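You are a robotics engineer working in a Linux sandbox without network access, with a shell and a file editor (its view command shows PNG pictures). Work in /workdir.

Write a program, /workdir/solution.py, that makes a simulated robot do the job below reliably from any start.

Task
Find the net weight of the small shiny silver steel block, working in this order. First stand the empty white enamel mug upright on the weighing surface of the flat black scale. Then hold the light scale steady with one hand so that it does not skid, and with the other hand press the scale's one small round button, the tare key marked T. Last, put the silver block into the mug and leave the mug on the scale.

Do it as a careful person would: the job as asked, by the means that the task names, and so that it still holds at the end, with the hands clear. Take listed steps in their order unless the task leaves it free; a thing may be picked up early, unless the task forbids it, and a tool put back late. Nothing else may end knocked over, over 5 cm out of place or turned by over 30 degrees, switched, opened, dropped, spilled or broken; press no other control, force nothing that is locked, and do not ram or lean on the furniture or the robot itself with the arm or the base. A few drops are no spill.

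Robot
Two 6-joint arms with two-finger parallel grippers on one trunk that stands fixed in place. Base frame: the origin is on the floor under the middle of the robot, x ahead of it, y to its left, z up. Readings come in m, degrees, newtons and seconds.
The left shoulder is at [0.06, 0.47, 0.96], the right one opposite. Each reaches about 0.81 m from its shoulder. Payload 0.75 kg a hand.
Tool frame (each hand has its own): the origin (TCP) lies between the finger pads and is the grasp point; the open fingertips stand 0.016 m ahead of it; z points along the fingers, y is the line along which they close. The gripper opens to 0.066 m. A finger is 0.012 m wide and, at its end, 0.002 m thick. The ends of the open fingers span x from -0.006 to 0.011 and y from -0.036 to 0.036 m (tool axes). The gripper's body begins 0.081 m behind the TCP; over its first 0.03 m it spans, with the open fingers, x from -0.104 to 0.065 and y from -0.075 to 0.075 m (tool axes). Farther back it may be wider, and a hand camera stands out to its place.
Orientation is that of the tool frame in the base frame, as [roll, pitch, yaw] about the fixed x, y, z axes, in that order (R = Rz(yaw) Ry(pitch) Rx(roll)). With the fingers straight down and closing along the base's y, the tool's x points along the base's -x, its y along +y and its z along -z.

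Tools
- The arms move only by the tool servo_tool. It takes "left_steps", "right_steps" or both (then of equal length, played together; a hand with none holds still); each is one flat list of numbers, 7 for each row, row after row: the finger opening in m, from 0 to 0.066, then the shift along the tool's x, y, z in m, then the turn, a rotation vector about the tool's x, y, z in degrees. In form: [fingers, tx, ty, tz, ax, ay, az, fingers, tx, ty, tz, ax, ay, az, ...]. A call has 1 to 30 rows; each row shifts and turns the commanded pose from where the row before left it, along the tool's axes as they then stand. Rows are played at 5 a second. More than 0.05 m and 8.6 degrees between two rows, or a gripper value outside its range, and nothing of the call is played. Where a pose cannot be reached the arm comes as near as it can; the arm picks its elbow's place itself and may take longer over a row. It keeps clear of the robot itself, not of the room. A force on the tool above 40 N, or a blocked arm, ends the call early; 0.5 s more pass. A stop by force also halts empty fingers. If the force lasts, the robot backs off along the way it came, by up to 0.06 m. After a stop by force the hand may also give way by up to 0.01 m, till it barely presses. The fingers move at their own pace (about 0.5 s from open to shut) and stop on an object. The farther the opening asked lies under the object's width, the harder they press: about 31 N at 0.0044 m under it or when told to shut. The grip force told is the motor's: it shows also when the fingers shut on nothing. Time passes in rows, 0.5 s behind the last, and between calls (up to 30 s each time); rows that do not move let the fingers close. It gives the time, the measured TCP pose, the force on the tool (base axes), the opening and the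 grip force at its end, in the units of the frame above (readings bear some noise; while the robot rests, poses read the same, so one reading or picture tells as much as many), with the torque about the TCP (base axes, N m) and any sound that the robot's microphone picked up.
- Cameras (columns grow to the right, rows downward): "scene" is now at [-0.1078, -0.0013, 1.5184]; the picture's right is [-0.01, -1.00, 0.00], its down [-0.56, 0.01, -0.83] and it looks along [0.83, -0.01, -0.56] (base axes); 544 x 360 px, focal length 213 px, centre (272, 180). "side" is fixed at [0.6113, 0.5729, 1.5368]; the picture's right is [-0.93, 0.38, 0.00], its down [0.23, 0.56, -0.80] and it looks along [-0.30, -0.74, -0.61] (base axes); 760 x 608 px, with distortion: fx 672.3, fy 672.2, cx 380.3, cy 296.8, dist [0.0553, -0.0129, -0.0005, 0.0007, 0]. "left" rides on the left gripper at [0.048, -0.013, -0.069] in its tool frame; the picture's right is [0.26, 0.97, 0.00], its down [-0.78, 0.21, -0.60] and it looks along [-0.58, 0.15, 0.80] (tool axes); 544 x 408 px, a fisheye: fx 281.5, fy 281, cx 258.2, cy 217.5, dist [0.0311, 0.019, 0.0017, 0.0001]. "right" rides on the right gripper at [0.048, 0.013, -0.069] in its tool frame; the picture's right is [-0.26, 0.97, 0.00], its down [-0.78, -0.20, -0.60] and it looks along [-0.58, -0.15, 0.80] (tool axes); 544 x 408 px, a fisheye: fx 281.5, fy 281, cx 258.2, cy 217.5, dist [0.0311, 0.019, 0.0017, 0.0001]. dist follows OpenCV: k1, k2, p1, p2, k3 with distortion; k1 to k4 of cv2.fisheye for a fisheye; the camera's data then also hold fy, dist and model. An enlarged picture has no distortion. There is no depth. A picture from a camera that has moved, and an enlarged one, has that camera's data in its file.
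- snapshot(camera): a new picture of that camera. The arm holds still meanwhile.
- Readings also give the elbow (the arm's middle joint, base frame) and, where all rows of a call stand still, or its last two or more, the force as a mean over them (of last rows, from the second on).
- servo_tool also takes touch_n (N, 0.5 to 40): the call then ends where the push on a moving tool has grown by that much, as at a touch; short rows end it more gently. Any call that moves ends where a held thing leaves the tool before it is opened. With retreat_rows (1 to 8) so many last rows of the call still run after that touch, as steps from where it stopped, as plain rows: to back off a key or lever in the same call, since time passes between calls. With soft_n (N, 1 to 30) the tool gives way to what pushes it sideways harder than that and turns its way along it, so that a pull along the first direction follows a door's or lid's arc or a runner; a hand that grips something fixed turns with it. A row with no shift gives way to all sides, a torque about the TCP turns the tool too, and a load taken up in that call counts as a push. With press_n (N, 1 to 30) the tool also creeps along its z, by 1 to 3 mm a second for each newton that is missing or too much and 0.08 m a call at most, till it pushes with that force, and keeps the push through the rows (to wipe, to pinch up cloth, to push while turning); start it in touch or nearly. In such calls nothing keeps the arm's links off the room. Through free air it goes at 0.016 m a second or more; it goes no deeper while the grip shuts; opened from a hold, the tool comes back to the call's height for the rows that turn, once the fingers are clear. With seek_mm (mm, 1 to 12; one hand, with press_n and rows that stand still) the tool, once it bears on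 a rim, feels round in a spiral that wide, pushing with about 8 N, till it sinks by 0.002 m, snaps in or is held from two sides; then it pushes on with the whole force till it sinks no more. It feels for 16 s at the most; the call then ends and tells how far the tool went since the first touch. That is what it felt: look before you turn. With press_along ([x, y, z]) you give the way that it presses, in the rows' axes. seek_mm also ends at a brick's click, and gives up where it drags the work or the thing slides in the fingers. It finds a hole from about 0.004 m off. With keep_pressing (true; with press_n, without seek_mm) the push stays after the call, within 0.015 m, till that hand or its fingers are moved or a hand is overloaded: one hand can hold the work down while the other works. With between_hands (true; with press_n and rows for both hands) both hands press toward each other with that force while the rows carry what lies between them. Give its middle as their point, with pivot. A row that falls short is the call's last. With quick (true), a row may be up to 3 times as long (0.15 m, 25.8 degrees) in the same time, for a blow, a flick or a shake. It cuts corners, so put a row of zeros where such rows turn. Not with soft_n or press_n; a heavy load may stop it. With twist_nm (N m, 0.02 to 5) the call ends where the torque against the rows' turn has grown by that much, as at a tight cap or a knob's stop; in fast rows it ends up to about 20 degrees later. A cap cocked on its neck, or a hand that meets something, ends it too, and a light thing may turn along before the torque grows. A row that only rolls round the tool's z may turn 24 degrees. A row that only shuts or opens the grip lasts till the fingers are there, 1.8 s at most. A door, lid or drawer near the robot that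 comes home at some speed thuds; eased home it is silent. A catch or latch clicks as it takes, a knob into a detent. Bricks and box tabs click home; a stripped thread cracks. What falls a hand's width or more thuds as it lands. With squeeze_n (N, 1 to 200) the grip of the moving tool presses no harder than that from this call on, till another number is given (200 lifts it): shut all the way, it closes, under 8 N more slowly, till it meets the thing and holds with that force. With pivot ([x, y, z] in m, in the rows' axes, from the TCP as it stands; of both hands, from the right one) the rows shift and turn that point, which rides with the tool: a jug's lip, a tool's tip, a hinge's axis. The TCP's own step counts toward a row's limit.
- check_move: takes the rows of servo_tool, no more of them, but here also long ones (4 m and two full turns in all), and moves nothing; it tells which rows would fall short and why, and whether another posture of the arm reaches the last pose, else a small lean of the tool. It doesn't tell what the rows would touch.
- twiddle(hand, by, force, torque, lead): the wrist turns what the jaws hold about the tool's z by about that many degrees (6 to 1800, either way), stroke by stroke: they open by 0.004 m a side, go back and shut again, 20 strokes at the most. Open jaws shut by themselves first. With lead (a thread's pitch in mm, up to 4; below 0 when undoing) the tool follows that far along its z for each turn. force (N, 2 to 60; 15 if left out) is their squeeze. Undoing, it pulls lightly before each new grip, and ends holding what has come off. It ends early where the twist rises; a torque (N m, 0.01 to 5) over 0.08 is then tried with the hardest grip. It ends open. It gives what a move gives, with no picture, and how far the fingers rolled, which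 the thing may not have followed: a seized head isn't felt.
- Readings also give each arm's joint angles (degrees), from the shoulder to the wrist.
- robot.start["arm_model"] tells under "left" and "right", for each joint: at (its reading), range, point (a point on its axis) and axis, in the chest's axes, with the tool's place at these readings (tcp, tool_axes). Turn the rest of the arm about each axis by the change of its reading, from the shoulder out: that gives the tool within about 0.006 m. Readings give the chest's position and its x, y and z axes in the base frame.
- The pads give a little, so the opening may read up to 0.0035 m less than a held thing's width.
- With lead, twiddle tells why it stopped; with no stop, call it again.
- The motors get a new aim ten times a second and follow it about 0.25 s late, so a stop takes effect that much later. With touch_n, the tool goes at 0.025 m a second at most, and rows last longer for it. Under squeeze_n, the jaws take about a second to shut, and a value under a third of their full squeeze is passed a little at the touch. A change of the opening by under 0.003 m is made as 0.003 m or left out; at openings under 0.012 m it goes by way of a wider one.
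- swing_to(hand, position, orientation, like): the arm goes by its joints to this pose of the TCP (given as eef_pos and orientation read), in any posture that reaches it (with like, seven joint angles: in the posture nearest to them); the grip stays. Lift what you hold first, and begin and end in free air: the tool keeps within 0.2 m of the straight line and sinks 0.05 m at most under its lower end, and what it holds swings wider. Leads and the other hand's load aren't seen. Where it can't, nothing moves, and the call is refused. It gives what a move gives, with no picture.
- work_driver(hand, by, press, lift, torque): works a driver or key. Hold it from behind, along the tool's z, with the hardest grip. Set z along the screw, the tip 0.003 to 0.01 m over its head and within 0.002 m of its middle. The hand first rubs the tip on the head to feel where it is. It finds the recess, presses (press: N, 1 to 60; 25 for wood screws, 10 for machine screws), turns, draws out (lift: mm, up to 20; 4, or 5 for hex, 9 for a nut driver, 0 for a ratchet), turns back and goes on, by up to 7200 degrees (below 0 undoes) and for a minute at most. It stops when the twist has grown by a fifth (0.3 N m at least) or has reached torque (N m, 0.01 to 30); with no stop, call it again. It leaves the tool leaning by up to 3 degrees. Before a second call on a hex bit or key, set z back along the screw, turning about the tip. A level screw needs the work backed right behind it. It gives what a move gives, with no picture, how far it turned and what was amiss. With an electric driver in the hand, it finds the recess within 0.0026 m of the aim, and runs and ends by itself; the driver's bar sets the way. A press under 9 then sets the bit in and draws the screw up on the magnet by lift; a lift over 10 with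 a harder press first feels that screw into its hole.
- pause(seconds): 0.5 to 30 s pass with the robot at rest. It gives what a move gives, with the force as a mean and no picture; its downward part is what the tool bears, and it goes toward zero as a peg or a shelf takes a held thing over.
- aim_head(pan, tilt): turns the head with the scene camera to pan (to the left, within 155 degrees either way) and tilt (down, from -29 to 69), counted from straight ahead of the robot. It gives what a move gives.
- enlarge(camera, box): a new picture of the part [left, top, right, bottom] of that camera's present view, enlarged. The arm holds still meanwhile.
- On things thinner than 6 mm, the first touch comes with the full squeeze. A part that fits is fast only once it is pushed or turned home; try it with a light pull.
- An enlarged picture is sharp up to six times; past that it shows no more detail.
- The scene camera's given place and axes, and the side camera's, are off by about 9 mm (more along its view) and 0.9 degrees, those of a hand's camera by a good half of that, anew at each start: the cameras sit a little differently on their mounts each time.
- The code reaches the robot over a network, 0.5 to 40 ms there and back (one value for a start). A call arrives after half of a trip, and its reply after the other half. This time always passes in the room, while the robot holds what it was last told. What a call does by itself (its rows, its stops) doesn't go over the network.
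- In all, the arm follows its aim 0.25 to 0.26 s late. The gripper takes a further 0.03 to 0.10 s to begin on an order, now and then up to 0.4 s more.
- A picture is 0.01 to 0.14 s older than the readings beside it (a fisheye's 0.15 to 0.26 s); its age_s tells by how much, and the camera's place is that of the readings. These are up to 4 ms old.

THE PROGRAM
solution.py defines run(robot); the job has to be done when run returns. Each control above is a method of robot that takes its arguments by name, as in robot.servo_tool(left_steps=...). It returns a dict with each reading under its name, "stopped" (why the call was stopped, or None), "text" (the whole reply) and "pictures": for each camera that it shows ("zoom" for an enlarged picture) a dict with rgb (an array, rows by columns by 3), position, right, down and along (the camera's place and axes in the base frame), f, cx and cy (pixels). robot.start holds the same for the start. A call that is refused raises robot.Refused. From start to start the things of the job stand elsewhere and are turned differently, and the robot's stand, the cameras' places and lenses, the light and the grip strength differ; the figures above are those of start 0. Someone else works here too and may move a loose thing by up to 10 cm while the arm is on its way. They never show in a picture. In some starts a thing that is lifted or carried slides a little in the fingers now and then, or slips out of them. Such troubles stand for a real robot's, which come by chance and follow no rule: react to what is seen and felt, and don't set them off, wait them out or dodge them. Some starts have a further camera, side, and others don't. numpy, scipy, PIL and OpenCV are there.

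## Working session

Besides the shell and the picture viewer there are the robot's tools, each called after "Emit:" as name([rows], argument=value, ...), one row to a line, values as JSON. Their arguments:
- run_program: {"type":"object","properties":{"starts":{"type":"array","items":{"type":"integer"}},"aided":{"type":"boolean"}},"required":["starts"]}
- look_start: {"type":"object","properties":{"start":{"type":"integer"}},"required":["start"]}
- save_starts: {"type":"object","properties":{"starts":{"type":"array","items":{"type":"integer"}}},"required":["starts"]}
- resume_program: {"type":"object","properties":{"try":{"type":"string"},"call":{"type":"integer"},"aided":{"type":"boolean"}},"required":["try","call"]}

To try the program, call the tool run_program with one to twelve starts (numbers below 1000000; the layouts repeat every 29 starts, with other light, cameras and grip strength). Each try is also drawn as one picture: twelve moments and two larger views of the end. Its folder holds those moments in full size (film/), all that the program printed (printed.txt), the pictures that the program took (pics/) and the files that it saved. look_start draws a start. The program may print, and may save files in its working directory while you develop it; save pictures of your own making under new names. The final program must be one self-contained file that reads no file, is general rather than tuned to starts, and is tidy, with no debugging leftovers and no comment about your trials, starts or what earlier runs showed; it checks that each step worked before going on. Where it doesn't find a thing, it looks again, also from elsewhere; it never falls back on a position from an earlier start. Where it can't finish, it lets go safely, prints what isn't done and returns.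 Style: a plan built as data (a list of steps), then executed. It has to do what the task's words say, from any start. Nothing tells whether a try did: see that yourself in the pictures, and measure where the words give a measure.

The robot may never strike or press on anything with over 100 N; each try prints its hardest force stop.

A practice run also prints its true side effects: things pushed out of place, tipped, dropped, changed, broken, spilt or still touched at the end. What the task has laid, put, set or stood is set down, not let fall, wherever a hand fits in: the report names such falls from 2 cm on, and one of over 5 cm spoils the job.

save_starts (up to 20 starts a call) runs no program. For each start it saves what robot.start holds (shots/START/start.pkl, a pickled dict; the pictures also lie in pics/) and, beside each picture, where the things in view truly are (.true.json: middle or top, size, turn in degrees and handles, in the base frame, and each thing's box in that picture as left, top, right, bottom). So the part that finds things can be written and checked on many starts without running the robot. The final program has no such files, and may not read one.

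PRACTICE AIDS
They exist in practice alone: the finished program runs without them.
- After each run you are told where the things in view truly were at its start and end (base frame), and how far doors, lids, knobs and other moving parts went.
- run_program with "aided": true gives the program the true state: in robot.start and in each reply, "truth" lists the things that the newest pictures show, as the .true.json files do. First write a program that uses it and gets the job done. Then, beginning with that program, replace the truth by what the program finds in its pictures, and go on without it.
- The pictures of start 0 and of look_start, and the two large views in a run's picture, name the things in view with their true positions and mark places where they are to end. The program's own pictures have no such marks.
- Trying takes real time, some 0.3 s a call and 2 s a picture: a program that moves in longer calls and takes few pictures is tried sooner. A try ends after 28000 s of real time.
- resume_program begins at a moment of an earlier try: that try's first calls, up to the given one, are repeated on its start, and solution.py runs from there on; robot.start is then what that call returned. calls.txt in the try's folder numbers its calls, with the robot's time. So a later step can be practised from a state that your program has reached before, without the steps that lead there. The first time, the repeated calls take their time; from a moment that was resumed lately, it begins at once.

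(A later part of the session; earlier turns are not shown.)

View /tmp/m.png

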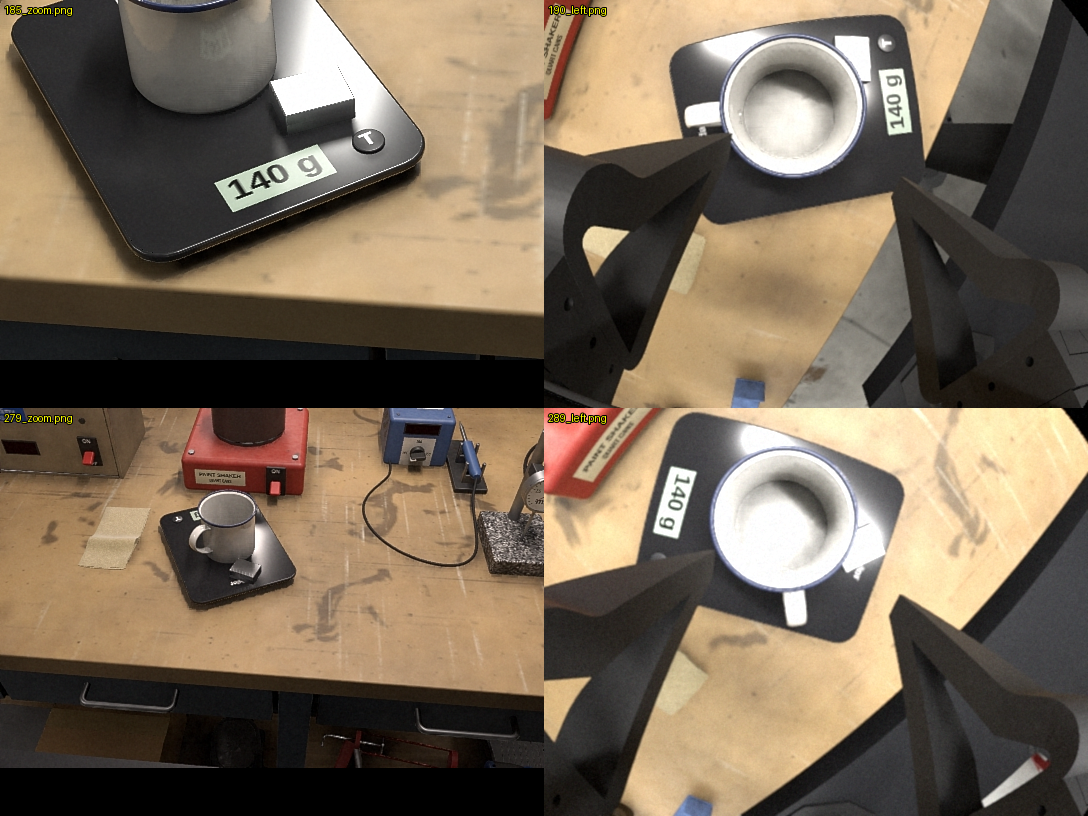

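```bash
cd /workdir && ls && wc -l src/*.py && cat src/p4_job.py
```

```text
b131.py
bc.py
bh.py
bs.py
cal.py
counter
data.py
dev.py
disp.pkl
drop.py
drop2.py
ds.py
e1.py
e10.py
e2.py
e3.py
e4.py
e5.py
e6.py
e7.py
e8.py
e9.py
ed.py
el.py
ev.py
exp2.py
explib.py
fs2.py
fstat.py
hb.py
hb2.py
hb3.py
hb4.py
hb5.py
hm.py
hv.py
kin.py
lag.py
lagstat.py
layouts.png
lib.py
mc.py
mk
mont.py
ms.py
ms2.py
ms3.py
ms4.py
ms5.py
ms6.py
ms7.py
ms8.py
mv.py
nv
o1.py
o2.py
o3.py
o4.py
o5.py
offs.npy
oh.py
old
pics
pv.py
rb.py
rd.py
replay.py
rf.py
rh.py
rp.py
runs
shots
sim.py
simall
sm
solution.py
src
start0
t1.py
t10.py
t11.py
t12.py
t13.py
t14.py
t15.py
t16.py
t17.py
t2.py
t20.py
t21.py
t22.py
t23.py
t24.py
t25.py
t26.py
t3.py
t30.py
t31.py
t32.py
t33.py
t4.py
t5.py
t6.py
t7.py
t8.py
t9.py
tr.py
truth.py
v0.py
v1.py
v2.py
v3.py
v4.py
v5.py
v6.py
v7.py
vcore.py
x1.py
zm.py
  441 src/p1_vision.py
  322 src/p2_arm.py
  359 src/p3_bench.py
  518 src/p4_job.py
 1640 total


# --------------------------------------------------------------------------------------------- job

HEAD_AIMS = ((5, 46), (-20, 50), (30, 50))
SCALE_HOVER = 0.12
LIGHT_SQUEEZE = 2
FAIR_SIGHT = 35  # so many points of the mug's rim rule out a chance match

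Load = namedtuple("Load", "name arm move origin")
# A hand's look; its spot counts from the scale, as the cameras disagree about where things are.
Look = namedtuple("Look", "spot camera seen")


class Job:
    """The steps of the job, and the looking and handling that they are made of."""

    def __init__(self, robot):
        self.robot, self.bench = robot, Bench()
        self.arms = [Arm(robot, side) for side in SHOULDERS]
        self.head_aim = self.overview = self.load = self.awkward = self.net_weight = None
        self.head_error, self.surveyed, self.looks = Pose(), {}, []
        self.scale_checked = self.tared = self.block_lifted = self.block_released = False

    # Looking with the head.

    def turn_head(self, aim):
        if aim != self.head_aim:
            self.robot.aim_head(pan=aim[0], tilt=aim[1])
            self.head_aim, self.overview = aim, self.robot.snapshot(camera="scene")["pictures"]["scene"]

    def head_view(self, points):
        """An enlarged picture from the head that takes in the points."""
        pixels = View(self.overview, self.head_error * camera_of(self.overview)).project(points)
        full = np.array(self.overview["rgb"].shape[1::-1])
        half = full / 2 * np.clip((np.ptp(pixels, axis=0) / full).max(), 1 / 6, 1)
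        middle = np.clip((pixels.min(axis=0) + pixels.max(axis=0)) / 2, half, full - half)
        box = np.concatenate([middle - half, middle + half]).tolist()
        picture = self.robot.enlarge(camera="scene", box=box)["pictures"]["zoom"]
        return View(picture, self.head_error * camera_of(picture))

    def survey(self):
        """Finds the scale, the mug, the clutter and the block afresh, with the arms out of the way."""
        self.stand_back()
        self.head_error, self.surveyed = Pose(), {}
        for aim in HEAD_AIMS:
            self.turn_head(aim)
            view = self.head_view(WORK_MIDDLE + box_points([-0.2, -0.36, 0], [0.27, 0.36, 0]))
            if self.find_scale(view, WORK_MIDDLE, WORK_SPAN):
                self.head_error = view.camera * camera_of(view.lens).inverse()
                self.surveyed["scale"] = self.bench.poses["scale"].p
                break
        else:
            self.search("scale", self.find_scale)
        if not self.find_mug(view, WORK_MIDDLE, WORK_SPAN):
            self.search("mug", self.find_mug)
        elif self.surveyed:
            self.surveyed["mug"] = self.bench.poses["mug"].p
        self.bench.map_clutter(self.bench.masked(view, "scale", "mug"))
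        self.find_block_on_bench(view, WORK_MIDDLE, WORK_SPAN)

    def find_scale(self, view, middle, span):
        """Also sets the view's camera right by the scale lying level."""
        found = locate(view, SCALE, middle + UP * SCALE_SIZE[2], span, rise=0.015, lean=0.01)
        if found:
            seen = self.bench.right_way_round(view, found.pose)
            self.bench.poses["scale"] = level([*seen.p[:2], BENCH_Z + SCALE_SIZE[2]], seen.yaw)
            view.camera = self.bench.poses["scale"] * seen.inverse() * view.camera
        return bool(found)

    def find_mug(self, view, middle, span):
        """Seeks the mug on the scale, then on the bench, and then leaning near where it last was."""
        bench, known = self.bench, self.bench.poses.get("mug")
        upright = (locate(view, MUG, np.array([*middle[:2], ground + MUG_HEIGHT]), span, allowed=allowed)
                   for ground, allowed in ((bench.z + SCALE_SIZE[2], bench.on_scale), (bench.z, None)))
        leaning = (relocate(view, MUG, pose, 0.005, 0.03) for pose in (leaning_mugs(known.p, bench.z) if known else ()))
        for found in chain(upright, leaning):
            if found and found.count >= FAIR_SIGHT:
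                free = fit(view, MUG.edges, found.pose, [0.02, 0.02, 0.005, 0.15, 0.15, 0.02], (4, 3, 3)).pose
                bench.poses["mug"] = with_handle(view, free if free.leans else Pose(found.pose.p), known)
                return True
        return False

    def find_block(self, view, middle, span):
        return self.find_block_on_bench(view, middle, span) or self.find_block_on_scale(view)

    def find_block_on_bench(self, view, middle, span):
        bench = self.bench

        def allowed(places):
            grey = np.abs(view.at("warm", places)) < 0.16
            return grey & ~bench.on_scale(places) & (bench.clutter_gap(places) > 0.015)

        rest = bench.masked(view, "mug", "scale")
        return self.match_block(rest, BLOCKS_ON_BENCH, [*middle[:2], bench.z], span, allowed)

    def find_block_on_scale(self, view):
        scale, rest = self.bench.poses["scale"], self.bench.masked(view, "mug")
        rest.hide(scale(SCALE.edges[1].points))
        return self.match_block(rest, BLOCKS_ON_SCALE, scale.p, (0.13, 0.13), self.bench.on_scale)

    def match_block(self, view, kinds, ground, span, allowed):
        """Seeks the block flat or on a side."""
        self.bench.poses.pop("block", None)
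        for kind in kinds:
            found = locate(view, kind, ground + UP * kind.size[2], span, allowed=allowed)
            if found and found.share > 0.8 and not self.is_phantom(found.pose.p):
                self.bench.poses["block"], self.bench.kinds["block"] = level(found.pose.p, found.pose.yaw), kind
                return True
        return False

    def check_stayed(self, name):
        """Looks past the arms and the load whether someone has moved a thing since the survey."""
        if name in self.surveyed:
            view = self.head_view(self.surveyed[name] + 0.2 * CORNERS)
            outlines = [points for arm in self.arms if not arm.parked for points in arm.shape(arm.pose, arm.width)]
            for points in outlines + self.load_outlines():
                view.hide(points + self.surveyed["scale"] - self.bench.poses["scale"].p)
            self.check_place(view, name, self.surveyed[name])

    def check_place(self, view, name, known):
        found = locate(view, self.bench.kinds[name], known, (0.11, 0.11))
        if found and found.count >= FAIR_SIGHT and apart(found.pose.p, known) > 0.022:
            raise Setback(f"the {name} has been moved")

    def weigh(self):
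        """The grams that the display shows to the head or else to a hand; None if neither can read it."""
        bench, display = self.bench, self.bench.poses["scale"](SCALE_DISPLAY)
        arm = self.nearest_arm(display)

        def read(view):
            return read_display(bench.masked(view, "mug"), bench.poses["scale"]) if view else None

        grams = read(self.head_view(display + box_points(-0.04, [0.04] * 3)))
        for _ in range(3):
            if grams is not None:
                break
            self.look_from_above(arm, display, 0.17)
            grams = read(self.measure(arm, "scale"))
            if grams is None:
                self.note_look(arm, display, False)
        return grams

    # Looking with a hand.

    def note_look(self, arm, target, seen):
        self.looks.append(Look(target - self.bench.poses["scale"].p, arm.camera.p, seen))

    def looks_at(self, target):
        return [look for look in self.looks if apart(self.bench.poses["scale"].p + look.spot, target) < 0.025]

    def poor_places(self, target):
        """The places from which a camera has looked at this spot in vain."""
        return [look.camera for look in self.looks_at(target) if not look.seen]

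    def is_phantom(self, target):
        """A hand has looked at this spot thrice, and never seen anything there."""
        return len(self.looks_at(target)) == len(self.poor_places(target)) >= 3

    def look_from_above(self, arm, target, distance):
        pose = plan_view(self.bench, arm, target, distance, self.poor_places(target))
        if pose is None:
            raise Setback(f"the {arm.side} hand can't get a view of its work")
        arm.travel(pose, WIDE)

    def search(self, name, find):
        """Looks for a thing from above, spot by spot."""
        for x, y in ((0.42, 0.1), (0.6, 0.15), (0.45, 0.3), (0.42, -0.12), (0.58, -0.12)):
            arm, spot = self.arms[int(y < 0)], np.array([x, y, BENCH_Z])
            self.stand_back(but=arm)
            self.look_from_above(arm, spot, 0.25)
            if find(arm.view(), spot, (0.16, 0.16)):
                return
        raise Setback(f"the {name} was not found")

    def measure(self, arm, name):
        """Measures the scale, if it shows, and the named thing with the hand's camera; returns the view or None."""
        view, other = arm.view(), self.other(arm)
        outlines = [] if other.parked else map(other.pose, (*finger_points(other.width), HAND_BODIES[other.side]))
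        for points in (*outlines, *self.load_outlines()):
            view.hide(points)
        scale_seen = self.measure_scale(arm, view, name == "scale")
        seen = scale_seen if name == "scale" else self.measure_thing(view, name, scale_seen)
        self.note_look(arm, self.bench.poses[name].p, seen)
        return view if seen else None

    def measure_thing(self, view, name, scale_seen):
        bench = self.bench
        known, kind, rise = bench.poses[name], bench.kinds[name], 0.004
        if scale_seen and not known.leans:
            known = level([*known.p[:2], bench.ground(known.p) + kind.size[2]], known.yaw)
            rise = 0.001 + 0.01 * apart(known.p, bench.poses["scale"].p)
        found = relocate(view, kind, known, rise, 0.003)
        if found:
            bench.poses[name] = Pose(found.pose.p, known.R) if name == "mug" else level(found.pose.p, found.pose.yaw)
        return bool(found)

    def measure_scale(self, arm, view, needed):
        """The scale lies level, so a good sight of it also tells how the hand truly leans."""
        bench, known = self.bench, self.bench.poses["scale"]
        clear = bench.masked(view, "mug")
        bench.hide_overhang(clear)
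        found = relocate(clear, SCALE, known, 0.004, arm.lean_doubt())
        if found and found.count > 0.55 * len(SCALE.edges[0].points):
            found = fit(clear, SCALE.edges, bench.right_way_round(clear, found.pose), [0.02] * 3 + [0.1] * 3, (5, 3, 3))
            arm.learn_lean(found, found.pose.yaw + np.sin(2 * (known.yaw - found.pose.yaw)) / 2)
            found = found._replace(pose=arm.camera * view.camera.inverse() * found.pose)
            view.camera = clear.camera = arm.camera
        elif not (found and needed):
            return False
        spread = [0.01, 0.01, 0.004, 0.001, 0.001, 0.02]
        scale = fit(clear, SCALE.edges, level(found.pose.p, found.pose.yaw), spread, (8, 5, 3)).pose
        bench.shift(scale.p - known.p)
        bench.poses["scale"] = level(scale.p, scale.yaw)
        return True

    def inspect(self, arm, name):
        self.look_from_above(arm, self.bench.poses[name].p, 0.22 if name == "scale" else 0.17)
        view = self.measure(arm, name)
        if not view:
            raise Setback(f"the {name} is not where it was")
        if name == "mug":
            self.bench.poses["mug"] = with_handle(view, self.bench.poses["mug"], self.bench.poses["mug"])
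        return view

    def close_in(self, arm, name, relative, hover=HOVER):
        """Hovers near a pose that is given in a thing's frame, and returns that pose as measured from there."""
        arm.travel(backed_off(self.bench.poses[name] * relative, hover), None if self.load else WIDE)
        return self.measure_goal(arm, name, relative)

    def close_in_on_scale(self, arm, relative):
        """Looks first from above the mug's height, then from as low as the camera's sight is not grazing."""
        goal = self.close_in(arm, "scale", relative, SCALE_HOVER)
        hover = HOVER + max(0.115 - backed_off(relative, HOVER)(arm.mount.pose.p)[2], 0)
        if hover < SCALE_HOVER - 0.025:
            arm.nudge(backed_off(goal, hover), pace=0.02)
            goal = self.measure_goal(arm, "scale", relative)
        return goal

    def measure_goal(self, arm, name, relative):
        """If the thing was missed from here before and yet found in the same spot, the earlier measure stands."""
        known = self.bench.poses[name]
        blind = any(apart(place, arm.camera.p) < 0.025 for place in self.poor_places(known.p))
        view = self.measure(arm, name)
        if not (view or blind):
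            raise Setback(f"the {name} is not where it was")
        goal, mug = self.bench.poses[name] * relative, self.bench.poses["mug"].p
        if apart(goal.p, known(relative.p)) > 0.025:
            raise Setback(f"the {name} has been moved")
        if name == "scale" and view and angle_between(unit(view.camera.p - mug), UP) < 70 * DEG:
            self.check_place(view, "mug", mug)
        if name != "mug":
            self.check_stayed("mug")
        return goal

    # Handling.

    def pick(self, name, move):
        arm = move.arm
        goal = self.close_in(arm, name, move.grip)
        arm.grip(move.opening)
        if arm.approach(goal) > 0.005:
            raise Setback(f"the fingers met something on their way to the {name}")
        arm.grip(0)
        self.load = Load(name, arm, move, goal)
        self.check_load(slack=0.0045)
        self.load = Load(name, arm, move._replace(width=arm.width), goal)

    def check_load(self, slack=0.002):
        """A thing that tilts in the fingers, or leaves them, lets them shut farther."""
        name, arm, move, _ = self.load
        if not -slack < arm.width - move.width < 0.008:
            raise Setback(f"the {name} is not well in the fingers")

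    def load_outlines(self):
        if not self.load:
            return []
        name, arm, move, _ = self.load
        size = self.bench.kinds[name].size
        return [(arm.pose * move.grip.inverse())(box_points(-size / [2, 2, 1] - 0.004, size * [0.5, 0.5, 0] + 0.004))]

    def low_way(self, start, goal):
        """Stations that take the load from start to above the goal, a little higher than the scale."""
        name, arm, move, _ = self.load
        height = self.bench.z + 0.045 + self.bench.kinds[name].size[2]
        start, end = (pose.shifted(UP * (height - pose(move.grip.inverse().p)[2])) for pose in (start, goal))
        return [start, *arm.between(start, end, 0.02)[::-4][::-1]]

    def deliver(self):
        """Takes the load to its goal and stands it there."""
        name, arm, move, origin = self.load
        goal = self.bench.poses["scale"] * move.goal
        for station in self.low_way(origin, goal):
            arm.nudge(station, pace=0.02)
            self.check_load()
        self.check_stayed("scale")
        self.set_down(goal)
        self.bench.poses[name] = goal * move.grip.inverse()

    def put_back(self):
        """Stands the load where it came from; the mug, which may hang askew, is kept low on the way."""
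        name, arm, _, origin = self.load
        if apart(arm.pose.p, origin.p) > 0.015:
            if name == "mug":
                for station in self.low_way(arm.pose, origin):
                    arm.nudge(station, pace=0.02)
            else:
                arm.travel(backed_off(origin, 0.02), pace=0.02)
        self.set_down(origin)

    def set_down(self, goal):
        arm = self.load.arm
        arm.approach(goal.shifted(-0.002 * UP), stages=(0.025, 0.015, 0))
        self.load = None
        arm.let_go()

    def choose_arm(self, name, plan, destination, bearable):
        """The arm that is to move a thing. If that is hard for both, one first brings it within the other's reach."""
        move = min((plan(self.bench, arm) for arm in self.arms), key=lambda m: m.cost)
        taker = self.nearest_arm(destination)
        giver = self.other(taker)
        cost = np.inf if name == self.awkward else move.cost
        if cost < bearable or plan_hand_over(self.bench, giver, name, taker).cost + bearable / 3 >= cost:
            return move.arm if move.cost < np.inf else taker
        self.stand_back(but=giver)
        self.inspect(giver, "scale")
        self.inspect(giver, name)
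        self.pick(name, feasible(plan_hand_over(self.bench, giver, name, taker), f"the {name} is out of reach"))
        self.deliver()
        return taker

    def fetch(self, name, plan, destination, bearable):
        """Picks a thing up by the grip that the plan for its way needs."""
        arm = self.choose_arm(name, plan, destination, bearable)
        self.stand_back(but=arm)
        self.inspect(arm, "scale")
        self.inspect(arm, name)
        move = plan(self.bench, arm)
        self.awkward = name if move.cost >= (np.inf if self.awkward == name else LAST_RESORT) else None
        if self.awkward:
            raise Setback(f"the {name} can't be brought to its place")
        self.pick(name, move)

    def other(self, arm):
        return self.arms[arm is self.arms[0]]

    def nearest_arm(self, place):
        return min(self.arms, key=lambda arm: apart(arm.shoulder, place))

    def stand_back(self, but=None):
        """Lets go of everything, with what is still held put back where it came from, and parks the arms."""
        if self.load and self.load.arm.width > 0.0005:
            self.put_back()
        elif self.load and self.load.name == "mug":
            self.bench.poses["mug"] = self.load.arm.pose * self.load.move.grip.inverse()
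        self.load = None
        for arm in self.arms:
            if arm is not but:
                if arm.squeeze != FULL_SQUEEZE or arm.width > arm.opening + 0.002:
                    arm.let_go()
                arm.park()

    # The steps.

    def scale_in_reach(self):
        return self.scale_checked or max(way_into_reach(self.bench, arm)[0] for arm in self.arms) < -0.012

    def bring_scale(self):
        """Pushes the scale a little way over if it is too far for one of the hands."""
        bench = self.bench
        arm = self.nearest_arm(bench.poses["scale"].p)
        self.inspect(arm, "scale")
        if way_into_reach(bench, self.other(arm))[0] > 0:
            push = plan_push(bench, arm, self.other(arm))
            if push.cost < np.inf:
                start = self.close_in_on_scale(arm, push.start)
                arm.grip(0)
                arm.approach(start)
                self.scale_checked = True
                for part in (0.3, 0.55, 0.8, 1, 0.6):
                    arm.nudge(start.shifted(part * bench.poses["scale"].R @ push.way), pace=0.005)
        self.scale_checked = True

    def mug_stands(self):
        off = self.bench.poses["scale"].inverse()(self.bench.poses["mug"].p) - SCALE_PAN
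        return np.abs(off[:2]).max() < 0.028

    def stand_mug(self):
        self.fetch("mug", plan_mug_to_pan, self.bench.poses["scale"](SCALE_PAN), bearable=4)
        self.tared = self.tared and self.block_released
        self.deliver()

    def is_tared(self):
        return self.tared

    def tare(self):
        """Each hand errs in its own way, so each goes by the place where it has itself seen the scale."""
        bench, places = self.bench, {}
        near = self.nearest_arm(bench.poses["scale"].p)
        for arm in (self.other(near), near):
            self.stand_back(but=arm)
            self.inspect(arm, "scale")
            places[arm] = bench.poses["scale"].p
        plan = min((plan_tare(bench, arm, self.other(arm)) for arm in self.arms), key=lambda p: p.cost)
        self.scale_checked = plan.cost < np.inf
        holder, presser = feasible(plan, "the two hands can't both reach the scale").holder, plan.presser
        self.stand_back(but=holder)
        bench.shift(places[holder] - bench.poses["scale"].p)
        self.begin_hold(plan)
        bench.shift(places[presser] - bench.poses["scale"].p)
        key = self.close_in_on_scale(presser, plan.press)
        presser.grip(0)
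        if presser.approach(key.shifted(0.01 * UP), stages=(0.018, 0.005, 0)) > 0.005:
            raise Setback("the hand met something on its way to the key")
        if plan.pinched:
            holder.grip(0, LIGHT_SQUEEZE)
        self.check_hold(plan)
        clicked = presser.press(key, 0.02, until_click=True)
        presser.nudge(key.shifted(0.015 * UP))
        self.check_hold(plan)
        if plan.pinched:
            holder.grip(WIDE)
        presser.park()
        self.survey()
        grams = self.weigh()
        self.tared = clicked if grams is None else abs(grams) <= 1
        if not self.tared:
            raise Setback(f"the display shows {grams} g" if clicked else "the key did not click")

    def begin_hold(self, plan):
        """Presses the fingertips on the scale's margin, or sets the open fingers astride its corner."""
        holder = plan.holder
        hold = self.close_in_on_scale(holder, plan.hold)
        if plan.pinched:
            if holder.approach(hold) > 0.005:
                raise Setback("the fingers met something on their way to the scale's corner")
            holder.settle()
        else:
            holder.grip(0)
            if holder.approach(hold.shifted(0.005 * UP), stages=(0.02, 0.006, 0)) > 0.005:
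                raise Setback("the fingers met something on their way to the scale")
            holder.press(hold, 0.009)

    def check_hold(self, plan):
        holder = plan.holder
        holder.take(self.robot.pause(seconds=0.5))
        if not (0.02 < holder.width < WIDE - 0.003 if plan.pinched else holder.bearing_on > 0.004):
            raise Setback("the fingers don't hold the scale")

    def block_is_in(self):
        """The block is in the mug if it was let go there, or is seen nowhere on the scale, and weighs on it."""
        bench = self.bench
        if not self.block_lifted:
            return False
        self.net_weight = self.weigh()
        if self.net_weight is None:
            return self.block_released
        if self.net_weight > 50 and not self.block_released:
            return not self.find_block_on_scale(self.inspect(self.nearest_arm(bench.poses["mug"].p), "mug"))
        return self.net_weight > 50

    def put_block(self):
        bench, self.block_released = self.bench, False
        if "block" not in bench.poses or self.poor_places(bench.poses["block"].p):
            self.inspect(self.nearest_arm(bench.poses["scale"].p), "scale")
            self.search("block", self.find_block)
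        self.fetch("block", plan_block_to_mug, bench.poses["mug"].p, bearable=12)
        _, arm, move, _ = self.load
        self.block_lifted = True
        goal = self.close_in(arm, "mug", move.goal, hover=MUG_HOVER)
        self.check_load()
        if arm.approach(goal, stages=(0.055, 0.03, 0.01, 0)) > 0.015:
            raise Setback("the block did not go into the mug")
        self.check_load()
        self.load = None
        arm.grip(arm.width + RELEASE_PLAY)
        self.block_released = True
        arm.go(backed_off(arm.aim, 0.03), pace=0.01)


def feasible(plan, trouble):
    if plan.cost == np.inf:
        raise Setback(trouble)
    return plan


Step = namedtuple("Step", "words do done tries")

PLAN = [
    Step("have the scale within reach of both hands", Job.bring_scale, Job.scale_in_reach, 3),
    Step("stand the mug on the scale", Job.stand_mug, Job.mug_stands, 9),
    Step("hold the scale and press its tare key", Job.tare, Job.is_tared, 6),
    Step("put the block into the mug", Job.put_block, Job.block_is_in, 12),
]


def run(robot):
    """Looks at the bench, takes the first step of the plan that is not done, and looks again."""
    job, tried, left = Job(robot), Counter(), PLAN
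    while left and tried[left[0]] <= left[0].tries:
        try:
            job.survey()
            left = list(dropwhile(lambda step: step.done(job), PLAN))
            if left and tried[left[0]] < left[0].tries:
                left[0].do(job)
        except (Setback, robot.Refused) as trouble:
            print(f"Trying to {left[0].words}: {trouble}")
        tried.update(left[:1])
    try:
        job.stand_back()
    except (Setback, robot.Refused) as trouble:
        print(f"Standing back: {trouble}")
    if left:
        print("Not done:", "; ".join(step.words for step in left))
    elif job.net_weight is None:
        print("Done; the display could not be read.")
    else:
        print(f"Done; the display shows a net weight of {job.net_weight} g.")
```

```bash
cd /workdir && cat src/p1_vision.py
```

```text
"""Weighs a steel block in a mug: mug onto the scale, hold the scale and tare it, block into the mug.

The head camera finds the things roughly; the hand that is about to touch one measures it again with
its own camera. Hand poses are chosen by search against a model of the arms and of the bench.
Lengths are in metres and angles in radians, in the base frame unless said otherwise.
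"""
from collections import Counter, namedtuple
from copy import copy
from itertools import chain, dropwhile, product

import cv2
import numpy as np
from scipy.ndimage import distance_transform_edt, gaussian_filter1d, map_coordinates
from scipy.spatial import cKDTree
from scipy.spatial.transform import Rotation

UP = np.array([0.0, 0.0, 1.0])
DEG = np.pi / 180
CORNERS = np.array([[1, 1, 0], [-1, 1, 0], [-1, -1, 0], [1, -1, 0]])
BENCH_Z = 0.90
WORK_MIDDLE = np.array([0.48, 0.05, BENCH_Z])
WORK_SPAN = (0.26, 0.42)

# A thing's own frame lies in the middle of its top; the mug's x points along its handle.
SCALE_SIZE = np.array([0.17, 0.22, 0.018])
SCALE_PAN = np.array([0.0, 0.018, 0.0])
SCALE_KEY = np.array([0.055, -0.086, 0.003])
SCALE_MARGIN = np.array([-0.056, -0.084, 0.0])
SCALE_DISPLAY = np.array([0.0, -0.086, 0.0003])
MUG_OUTER, MUG_INNER, MUG_HEIGHT, MUG_DEPTH = 0.043, 0.039, 0.08, 0.0765
BLOCK_SIZES = ((0.04, 0.03, 0.015), (0.04, 0.015, 0.03), (0.03, 0.015, 0.04))


class Setback(Exception):
    """A step did not go as intended and has to be tried anew."""


# ---------------------------------------------------------------------------------------- geometry

def turn(vector):
    return Rotation.from_rotvec(vector).as_matrix()


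def turn_of(matrix):
    return Rotation.from_matrix(matrix).as_rotvec()


def unit(v):
    return v / (np.linalg.norm(v, axis=-1, keepdims=True) + 1e-12)


def ray(angle):
    return np.stack([np.cos(angle), np.sin(angle), np.zeros_like(angle)], axis=-1)


def bearing(v):
    return np.arctan2(v[..., 1], v[..., 0])


def angle_between(a, b):
    return np.arccos(np.clip((a * b).sum(axis=-1), -1, 1))


def apart(a, b):
    """The distance between points as seen from above."""
    return np.linalg.norm((a - b)[..., :2], axis=-1)


class Pose:
    """A place and three axes, or a stack of them."""

    def __init__(self, p=(0, 0, 0), R=np.eye(3)):
        self.p, self.R = np.array(p, float), np.array(R, float)

    def __call__(self, points):
        moved = np.asarray(points) @ np.swapaxes(self.R, -1, -2)
        return moved + (self.p[:, None] if self.p.ndim == 2 and moved.ndim == 3 else self.p)

    def __mul__(self, other):
        return Pose(self(other.p), self.R @ other.R)

    def __getitem__(self, index):
        return Pose(self.p[index], self.R[index])

    def inverse(self):
        return Pose(-self.R.T @ self.p, self.R.T)

    def shifted(self, by):
        return Pose(self.p + by, self.R)

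    def nudged(self, x):
        return Pose(self.p + x[:3], turn(x[3:]) @ self.R)

    @property
    def yaw(self):
        return bearing(self.R[..., 0])

    @property
    def leans(self):
        return angle_between(self.R[:, 2], UP) > 8 * DEG


def level(p, yaw):
    return Pose(p, turn(UP * yaw))


def anchored(R, anchor, target):
    """The pose with axes R whose own point anchor lies at target."""
    return Pose(target - (R @ np.asarray(anchor)[..., None])[..., 0], R)


def combinations(*axes):
    """Every combination of the axes' values, as one flat array for each axis."""
    return [grid.ravel() for grid in np.meshgrid(*axes, indexing="ij")]


def lattice(*axes):
    return np.stack(np.meshgrid(*axes, indexing="ij"), axis=-1)


def box_points(low, high, counts=(2, 2, 2)):
    return lattice(*map(np.linspace, np.broadcast_to(low, 3), high, counts)).reshape(-1, 3)


def box_distance(local, middle, half):
    q = np.abs(local - middle) - half
    return np.linalg.norm(np.maximum(q, 0), axis=-1) + np.minimum(q.max(axis=-1), 0)


# ------------------------------------------------------------------------------------------ vision

# An outline of a model: a step (sign 1: higher outside, -1: higher inside) or a ridge (sign 0) of at
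# least the given contrast in one of a view's maps.
Edge = namedtuple("Edge", "channel sign contrast points outward along")
# A kind of thing is sought at these yaws and in these steps; that share of its visible outline has to fit, and it
# may stand askew by about that tilt.
Kind = namedtuple("Kind", "size edges yaws step share tilt")
Fit = namedtuple("Fit", "pose share count covariance")


def rounded_box(length, width, radius, step, middle=(0, 0, 0)):
    """Points on a level rounded rectangle, with their outward and running directions."""
    points, outward = [], []
    corners = CORNERS * [length / 2 - radius, width / 2 - radius, 0]
    for i, corner in enumerate(corners):
        side = corners[(i + 1) % 4] - corner
        on_arc, on_side = int(radius * np.pi / 2 / step), int(np.linalg.norm(side) / step)
        places = [(i + (k + 0.5) / on_arc, 0) for k in range(on_arc)]
        places += [(i + 1, (k + 1) / (on_side + 1)) for k in range(on_side)]
        for quarters, part in places:
            outward.append(ray(quarters * np.pi / 2))
            points.append(corner + part * side + radius * outward[-1])
    return np.array(points) + middle, np.array(outward), np.cross(UP, outward)


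def block_kind(size, channel, sign):
    outline = Edge(channel, sign, 0.03, *rounded_box(size[0] - 0.0006, size[1] - 0.0006, 0, 0.003))
    return Kind(np.array(size), [outline], np.arange(0, 180, 10) * DEG, 0.0015, 0.65, 0.002)


SCALE = Kind(SCALE_SIZE,
             [Edge("warm", 1, 0.03, *rounded_box(0.168, 0.218, 0.02, 0.004, (0, 0, -0.0015))),
              Edge("light", -1, 0.03, *rounded_box(0.0602, 0.0242, 0, 0.003, SCALE_DISPLAY))],
             np.arange(0, 180, 4) * DEG, 0.004, 0.6, 0.002)
MUG = Kind(np.array([2 * MUG_OUTER, 2 * MUG_OUTER, MUG_HEIGHT]),
           [Edge("blue", 0, 0.016, *rounded_box(0.086, 0.086, MUG_OUTER, 0.003))], np.zeros(1), 0.002, 0.82, 0.03)
BLOCKS_ON_BENCH = [block_kind(size, "dull", 1) for size in BLOCK_SIZES]
BLOCKS_ON_SCALE = [block_kind(size, "light", -1) for size in BLOCK_SIZES]


def camera_of(picture):
    return Pose(picture["position"], np.column_stack([picture[axis] for axis in ("right", "down", "along")]))


class View:
    """A picture as maps that bring out the things: tops that mirror the ceiling are less warm than wood."""

    def __init__(self, picture, camera):
        self.lens, self.camera = picture, camera
        rgb = cv2.GaussianBlur(picture["rgb"].astype(np.float32), (0, 0), 0.8) + 8
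        red, green, blue = np.moveaxis(rgb, -1, 0)
        warm, light = np.log(red / blue), rgb.mean(axis=2) / 255
        self.maps = {"warm": warm, "light": light, "dull": warm - 0.2 * light, "red": np.log(red / green),
                     "blue": np.log(2 * blue / (red + green)), "clear": np.ones_like(red)}

    def copy(self):
        twin = copy(self)
        twin.maps = {**self.maps, "clear": self.maps["clear"].copy()}
        return twin

    def in_frame(self, frame):
        """The same view, for points that are given in this frame."""
        twin = copy(self)
        twin.camera = frame.inverse() * self.camera
        return twin

    def project(self, points):
        x, y, z = np.moveaxis((np.asarray(points) - self.camera.p) @ self.camera.R, -1, 0)
        lens = self.lens
        if lens.get("model") == "fisheye":
            r = np.hypot(x, y) + 1e-12
            angle = np.arctan2(r, z)
            gain = angle * np.polyval([*lens["dist"][3::-1], 1.0], angle ** 2) / r
        else:
            gain = 1 / np.maximum(z, 1e-3)
        return np.stack([lens["cx"] + lens["f"] * x * gain, lens["cy"] + lens.get("fy", lens["f"]) * y * gain], axis=-1)

    def sample(self, channel, pixels):
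        """A map's values at a two-dimensional array of pixels; NaN where the view is hidden."""
        u, v = np.moveaxis(np.clip(pixels - 0.5, -1e4, 1e4).astype(np.float32), -1, 0)
        values, clear = (cv2.remap(self.maps[name], u, v, cv2.INTER_LINEAR) for name in (channel, "clear"))
        return np.where(clear > 0.99, values, np.nan)

    def at(self, channel, points):
        return self.sample(channel, self.project(points))

    def hide(self, points):
        """Leaves out the part of the picture that the hull of these points covers."""
        hull = cv2.convexHull(np.clip(self.project(points), -1e4, 1e4).astype(np.int32))
        cv2.fillConvexPoly(self.maps["clear"], hull, 0)
        cv2.polylines(self.maps["clear"], [hull], True, 0, 5)


def agreement(edge, inner, on, outer):
    """How well samples across an edge agree with it, from 0 to 1; hidden ones count a little."""
    contrast = edge.sign * (outer - inner) if edge.sign else on - (inner + outer) / 2
    return np.nan_to_num(np.clip(contrast / (4 * edge.contrast), 0, 1), nan=0.25)


def likely_poses(view, kind, middle, span, yaws, allowed=None):
    """The level poses at allowed places around middle at which the kind's outline matches the picture best."""
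    edge, step = kind.edges[0], kind.step
    pad = int(np.linalg.norm(edge.points, axis=1).max() / step) + 4
    rows, columns = (int(s / step) for s in span)
    ground = middle + step * lattice(np.arange(-rows - pad, rows + pad + 1),
                                     np.arange(-columns - pad, columns + pad + 1), [0])[:, :, 0]
    plan = view.at(edge.channel, ground + UP * edge.points[0, 2])

    def window(offset):
        i, j = np.round(offset[:2] / step).astype(int) + pad
        return plan[i:i + 2 * rows + 1, j:j + 2 * columns + 1]

    every = slice(None, None, len(edge.points) // 50 + 1)
    scores = np.array([
        sum(agreement(edge, *(window(point + k * step * out) for k in (-2, 0, 2)))
            for point, out in zip(edge.points[every] @ R.T, edge.outward[every] @ R.T))
        for R in (turn(UP * yaw) for yaw in yaws)])
    places = ground[pad:-pad, pad:-pad]
    if allowed:
        scores *= allowed(places)
    for _ in range(3):
        k, i, j = np.unravel_index(scores.argmax(), scores.shape)
        if scores[k, i, j] > 0:
            yield level(places[i, j], yaws[k])
        scores[:, max(i - 6, 0):i + 7, max(j - 6, 0):j + 7] = 0


def trace(view, edge, pose, reach):
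    """Seeks the edge up to reach pixels to either side of where the pose puts it."""
    pixels = view.project(pose(edge.points))
    run = unit(view.project(pose(edge.points + 1e-4 * edge.along)) - pixels)
    normal = run[:, ::-1] * [1, -1]
    out = view.project(pose(edge.points + 1e-4 * edge.outward)) - pixels
    normal *= np.sign((out * normal).sum(axis=1))[:, None]
    steps = np.arange(-reach - 3, reach + 3.1, 0.5)
    across = pixels[:, None] + steps[:, None] * normal[:, None]
    profile = np.mean([view.sample(edge.channel, across + k * run[:, None]) for k in (-1.5, 0, 1.5)], axis=0)
    if edge.sign:
        response = 2 * edge.sign * gaussian_filter1d(profile, 1.5, axis=1, order=1, truncate=3)
    else:
        response = gaussian_filter1d(profile, 3, axis=1, truncate=2)
        response -= gaussian_filter1d(profile, 8, axis=1, truncate=1.5)
    visible = np.isfinite(response[:, len(steps) // 2])
    response = np.nan_to_num(response)
    rated = response * (np.abs(steps) <= reach) / (1 + (steps / reach) ** 2)
    best = np.clip(rated.argmax(axis=1), 1, len(steps) - 2)
    a, b, c = (response[np.arange(len(pixels)), best + k] for k in (-1, 0, 1))
    offset = steps[best] + 0.25 * np.clip((c - a) / np.maximum(2 * b - a - c, 1e-9), -1, 1)
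    return pixels + offset[:, None] * normal, normal, visible & (b > edge.contrast), visible


def fit(view, edges, pose, spread, reaches=(12, 8, 5, 3, 3)):
    """Moves a model onto its edges in the picture; spread tells how unsure its six freedoms are."""
    x, spread = np.zeros(6), np.array(spread, float)
    points = np.vstack([edge.points for edge in edges])
    for reach in reaches:
        traces = [trace(view, edge, pose.nudged(x), reach) for edge in edges]
        target, normal, found, visible = map(np.concatenate, zip(*traces))

        def miss(x):
            return ((view.project(pose.nudged(x)(points)) - target) * normal).sum(axis=1)

        for _ in range(4):
            r = miss(x)
            J = np.column_stack([(miss(x + 1e-5 * d) - r) / 1e-5 for d in np.eye(6)])
            weight = found / (1 + (r / (0.3 * reach)) ** 2) ** 2
            H = J.T @ (J * weight[:, None]) + np.diag(spread ** -2)
            x -= np.linalg.solve(H, J.T @ (weight * r) + x / spread ** 2)
    count = (found & (np.abs(miss(x)) < 1.5)).sum()
    return Fit(pose.nudged(x), count / max(visible.sum(), 1), count, np.linalg.inv(H))


def best_fit(view, kind, poses, spread):
    """The best fit from these poses, with or without the kind's inner edge, if enough shows to fix its place."""
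    fits = []
    for pose, last in product(poses, range(len(kind.edges))):
        pixels = np.ptp(view.project(pose(np.eye(3) * (2 * kind.step + 0.1 * spread[3]))), axis=0).max()
        found = fit(view, kind.edges[:last + 1], pose, spread, np.geomspace(np.clip(pixels, 4, 24), 3, 5).round())
        doubt = np.sqrt(np.trace(found.covariance[:2, :2]))
        if found.share > kind.share and found.count >= 20 and doubt < 0.003 + 0.015 * kind.size.max():
            fits.append(found)
    return max(fits, key=lambda f: f.share * f.count, default=None)


def locate(view, kind, middle, span, rise=0.002, lean=0.0, allowed=None):
    """Seeks a thing, turned any way, whose top lies around middle; rise and lean are the doubts about the camera."""
    poses, tilt = likely_poses(view, kind, middle, span, kind.yaws, allowed), kind.tilt + lean
    return best_fit(view, kind, poses, [0.02, 0.02, rise, tilt, tilt, 0.1])


def relocate(view, kind, known, rise, lean):
    """Seeks a thing near its known pose."""
    yaws, tilt = kind.yaws[:3] - kind.yaws[:3].mean(), kind.tilt + lean
    offsets = [Pose(), *likely_poses(view.in_frame(known), kind, np.zeros(3), (0.035, 0.035), yaws)]
    return best_fit(view, kind, [known * offset for offset in offsets], [0.02, 0.02, rise, tilt, tilt, 0.02 + tilt])


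def leaning_mugs(near, bench_z):
    """Poses around a place in which the mug has one side of its foot on something low, as it may after a slip."""
    shifts = sorted(box_points([-0.1, -0.1, 0], [0.1, 0.1, 0], (5, 5, 1)), key=np.linalg.norm)
    for shift, axis in product(shifts, ray(np.arange(0, 360, 45) * DEG)):
        yield Pose(shift + [*near[:2], bench_z + MUG_HEIGHT + 0.008], turn(17 * DEG * axis))


def display_evidence(view, scale):
    """How much the picture speaks for the display lying where this pose puts it; a dark spot speaks against it."""
    edge = SCALE.edges[1]
    dark = np.mean(view.at("light", scale(edge.points - 0.003 * edge.outward)[None]) < 0.28)
    found = fit(view, [edge], scale, [0.002, 0.002, 1e-4, 1e-3, 1e-3, 0.01], (6, 3))
    return (1 - dark) * (found.count / len(edge.points)) ** 2 - 0.5 * dark


FONT = """
.+###+. .+##+.. .+###+. .+###+. ...+#+. +####+. .+###+. +#####+ .+###+. .+###+. ....... .+#++#+
+##+##+ +###+.. +#++##+ +#++##+ ..+###. +#+++.. +##++#+ .+++##+ +#+.+#+ +#++##+ ....... +#+.+#+
+#+.+#+ ++##+.. ++..+#+ ++..+#+ ..####. +#+.... +#+..+. ....#+. +#+.+#+ +#..+#+ ....... +#..+#+
+#+.+#+ ..+#+.. ...+##. ..++#+. .+#+##. +####+. +#+##+. ...+#+. .+###+. +#+.+#+ ....... +#..+#+
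+#+.+#+ ..+#+.. ..+##+. ..+##+. +#++##. +#++##+ +##+##+ ..+#+.. .####+. +#####+ .+++++. +#+.+#+
+#+.+#+ ..+#+.. .+##+.. ...+##+ ##++##+ ....+#+ +#+..#+ ..+#+.. +#..+#+ .++++#+ .+###+. .##+##+
+#+.+#+ ..+#+.. +##.... ++..+#+ +#####+ ++..+#+ +#+.+#+ ..##... +#..+#+ .+..+#+ ....... ..+++#+
.#####. ++###++ +##++++ +##+##+ ...+##. +##+##. +##+##+ .+#+... +##+##+ +##+##. ....... .++.+#.
.++#+.. +#####+ +#####+ .+###+. ....++. .+##+.. .+###+. .+#+... .+###+. .+##+.. ....... .+###+.
"""
FONT_DOTS = np.array([[".+#".index(dot) for dot in word] for word in FONT.split()]).reshape(9, 12, 7)
GLYPHS = dict(zip("0123456789-g", FONT_DOTS.swapaxes(0, 1)))


def standardised(cells):
    flat = cells.reshape(len(cells), -1)
    return unit(flat - flat.mean(axis=1, keepdims=True))


def read_display(view, scale):
    """The grams on the display, by the centred line of glyphs that fits it best; None if none fits well."""
    frame = fit(view, SCALE.edges[1:], scale, [0.003, 0.003, 0.001, 0.005, 0.005, 0.02], (8, 5, 3))
    rows, columns = lattice(np.linspace(0.34, -0.34, 18), np.linspace(-0.465, 0.465, 14)).T.swapaxes(1, 2)
    shifts = box_points([-0.001, -0.001, 0], [0.001, 0.001, 0], (5, 5, 1))[:, None, None]
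    lines = []
    for form in ("0 g", "00 g", "000 g", "0000 g", "-0 g", "-00 g", "-000 g"):
        widths = np.array([{"0": 0.556, "-": 0.333, " ": 0.278, "g": 0.611}[sign] for sign in form])
        size, text, matches = min(0.0216, 0.0518 / widths.sum()), "", []
        for sign, width, middle in zip(form, widths, np.cumsum(widths) - widths / 2 - widths.sum() / 2):
            if sign != " ":
                cell = size * np.dstack([middle + width * columns, rows + (-0.085 if sign == "g" else 0.097), 0 * rows])
                ink = -view.at("light", frame.pose(SCALE_DISPLAY + cell + shifts).reshape(len(shifts), -1, 3))
                names = "0123456789" if sign == "0" else sign
                dots, glyphs = ink.reshape(-1, 9, 2, 7, 2).mean(axis=(2, 4)), np.array([GLYPHS[n] for n in names])
                match = np.nan_to_num(standardised(dots) @ standardised(glyphs).T).max(axis=0)
                text += names[match.argmax()]
                matches.append(match.max())
        lines.append((min(matches), text))
    match, text = max(lines)
    return int(text[:-1]) if match > 0.65 else None


def mark_bench(view):
    """Adds two maps to a view from above: the bare top and the bulky things on it. What was hidden counts as bare."""
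    maps = view.maps
    ground = WORK_MIDDLE + lattice(np.arange(-0.12, 0.15, 0.01), np.arange(-0.35, 0.35, 0.01), [0])[:, :, 0]
    warm, red, light = (np.nanmedian(view.at(name, ground)) for name in ("warm", "red", "light"))
    wood = (maps["warm"] > 0.55 * warm) & (np.abs(maps["red"] - red / warm * maps["warm"]) < 0.12)
    wood &= maps["light"] > 0.4 * light
    outlines = cv2.findContours(wood.astype(np.uint8), cv2.RETR_EXTERNAL, cv2.CHAIN_APPROX_SIMPLE)[0]
    outline = max(outlines, key=cv2.contourArea)
    top = cv2.erode(cv2.fillConvexPoly(np.zeros(wood.shape, np.uint8), cv2.convexHull(outline), 1), np.ones((7, 7)))
    bare = wood | ((top > 0) & (maps["clear"] == 0))
    foreign = cv2.morphologyEx(top * ~bare, cv2.MORPH_OPEN, np.ones((5, 5)))
    _, labels, stats, _ = cv2.connectedComponentsWithStats(foreign)
    small = view.project(WORK_MIDDLE + box_points(0, [0.06, 0.06, 0.02]))
    small_area = cv2.contourArea(cv2.convexHull(small.astype(np.float32)))
    maps["bare"], maps["clear"] = bare.astype(np.float32), np.ones_like(maps["clear"])
    maps["bulky"] = (foreign * (stats[labels, cv2.CC_STAT_AREA] > small_area)).astype(np.float32)


def with_handle(view, rim, known):
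    """The mug's pose, turned to where the handle shows whiter than both its sides; in doubt, as it is known."""
    poses = [rim * level((0, 0, 0), yaw) for yaw in np.arange(0, 360, 3) * DEG]
    arch = np.column_stack([[0.052, 0.058, 0.064, 0.069, 0.072], np.zeros(5), [-0.012, -0.012, -0.015, -0.021, -0.028]])

    def whiteness(aside):
        points = [pose(arch + [0, aside, 0]) for pose in poses]
        return view.at("light", points) - view.at("warm", points)

    contrast = np.minimum(*(whiteness(0.003 * side) - whiteness(0.011 * side) for side in (1, -1)))
    score = gaussian_filter1d(np.nan_to_num(np.clip(contrast, -0.05, 0.25)).mean(axis=1), 1, mode="wrap")
    if known:
        score += 0.09 * np.exp(4 * (np.cos([pose.yaw - known.yaw for pose in poses]) - 1))
    return poses[score.argmax()]


def finger_edge(opening):
    """The silhouette of both fingers' ends for the hand's own camera, in the tool frame."""
    lines = []
    for s in (1, -1):
        front, back = [0.0085, s * (opening / 2 + 0.0014), 0.016], [-0.0014, s * opening / 2, 0.016]
        for start, along, outward, lengths in (
                (front, [0.198, s * 0.445, -1], [0, s, 0.4], np.linspace(0.002, 0.04, 20)),
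                (back, [-0.379, s * 0.108, -1], [-1, -s, 0.3], np.linspace(0.002, 0.04, 20)),
                (back, [1, 0, 0], [0, 0, 1], np.linspace(0.002, 0.008, 5))):
            lines += [(start + d * np.array(along), outward, along) for d in lengths]
    return Edge("light", 1, 0.04, *np.swapaxes(lines, 0, 1))


def fit_mount(picture, mount, opening):
    """The camera's true place in the tool frame, from where it sees the fingers."""
    view, edge = View(picture, mount), finger_edge(opening)
    shifts = lattice(*[np.arange(-0.018, 0.0181, 0.0015)] * 3).reshape(-1, 1, 3)
    inner, outer = (view.at("light", (edge.points + k * edge.outward)[::2] + shifts) for k in (-0.001, 0.001))
    best = shifts[agreement(edge, inner, None, outer).sum(axis=1).argmax(), 0]
    found = fit(view, [edge], Pose(best), [0.003] * 3 + [0.006] * 3, (8, 6, 4, 3))
    return found._replace(pose=found.pose.inverse() * mount)
```

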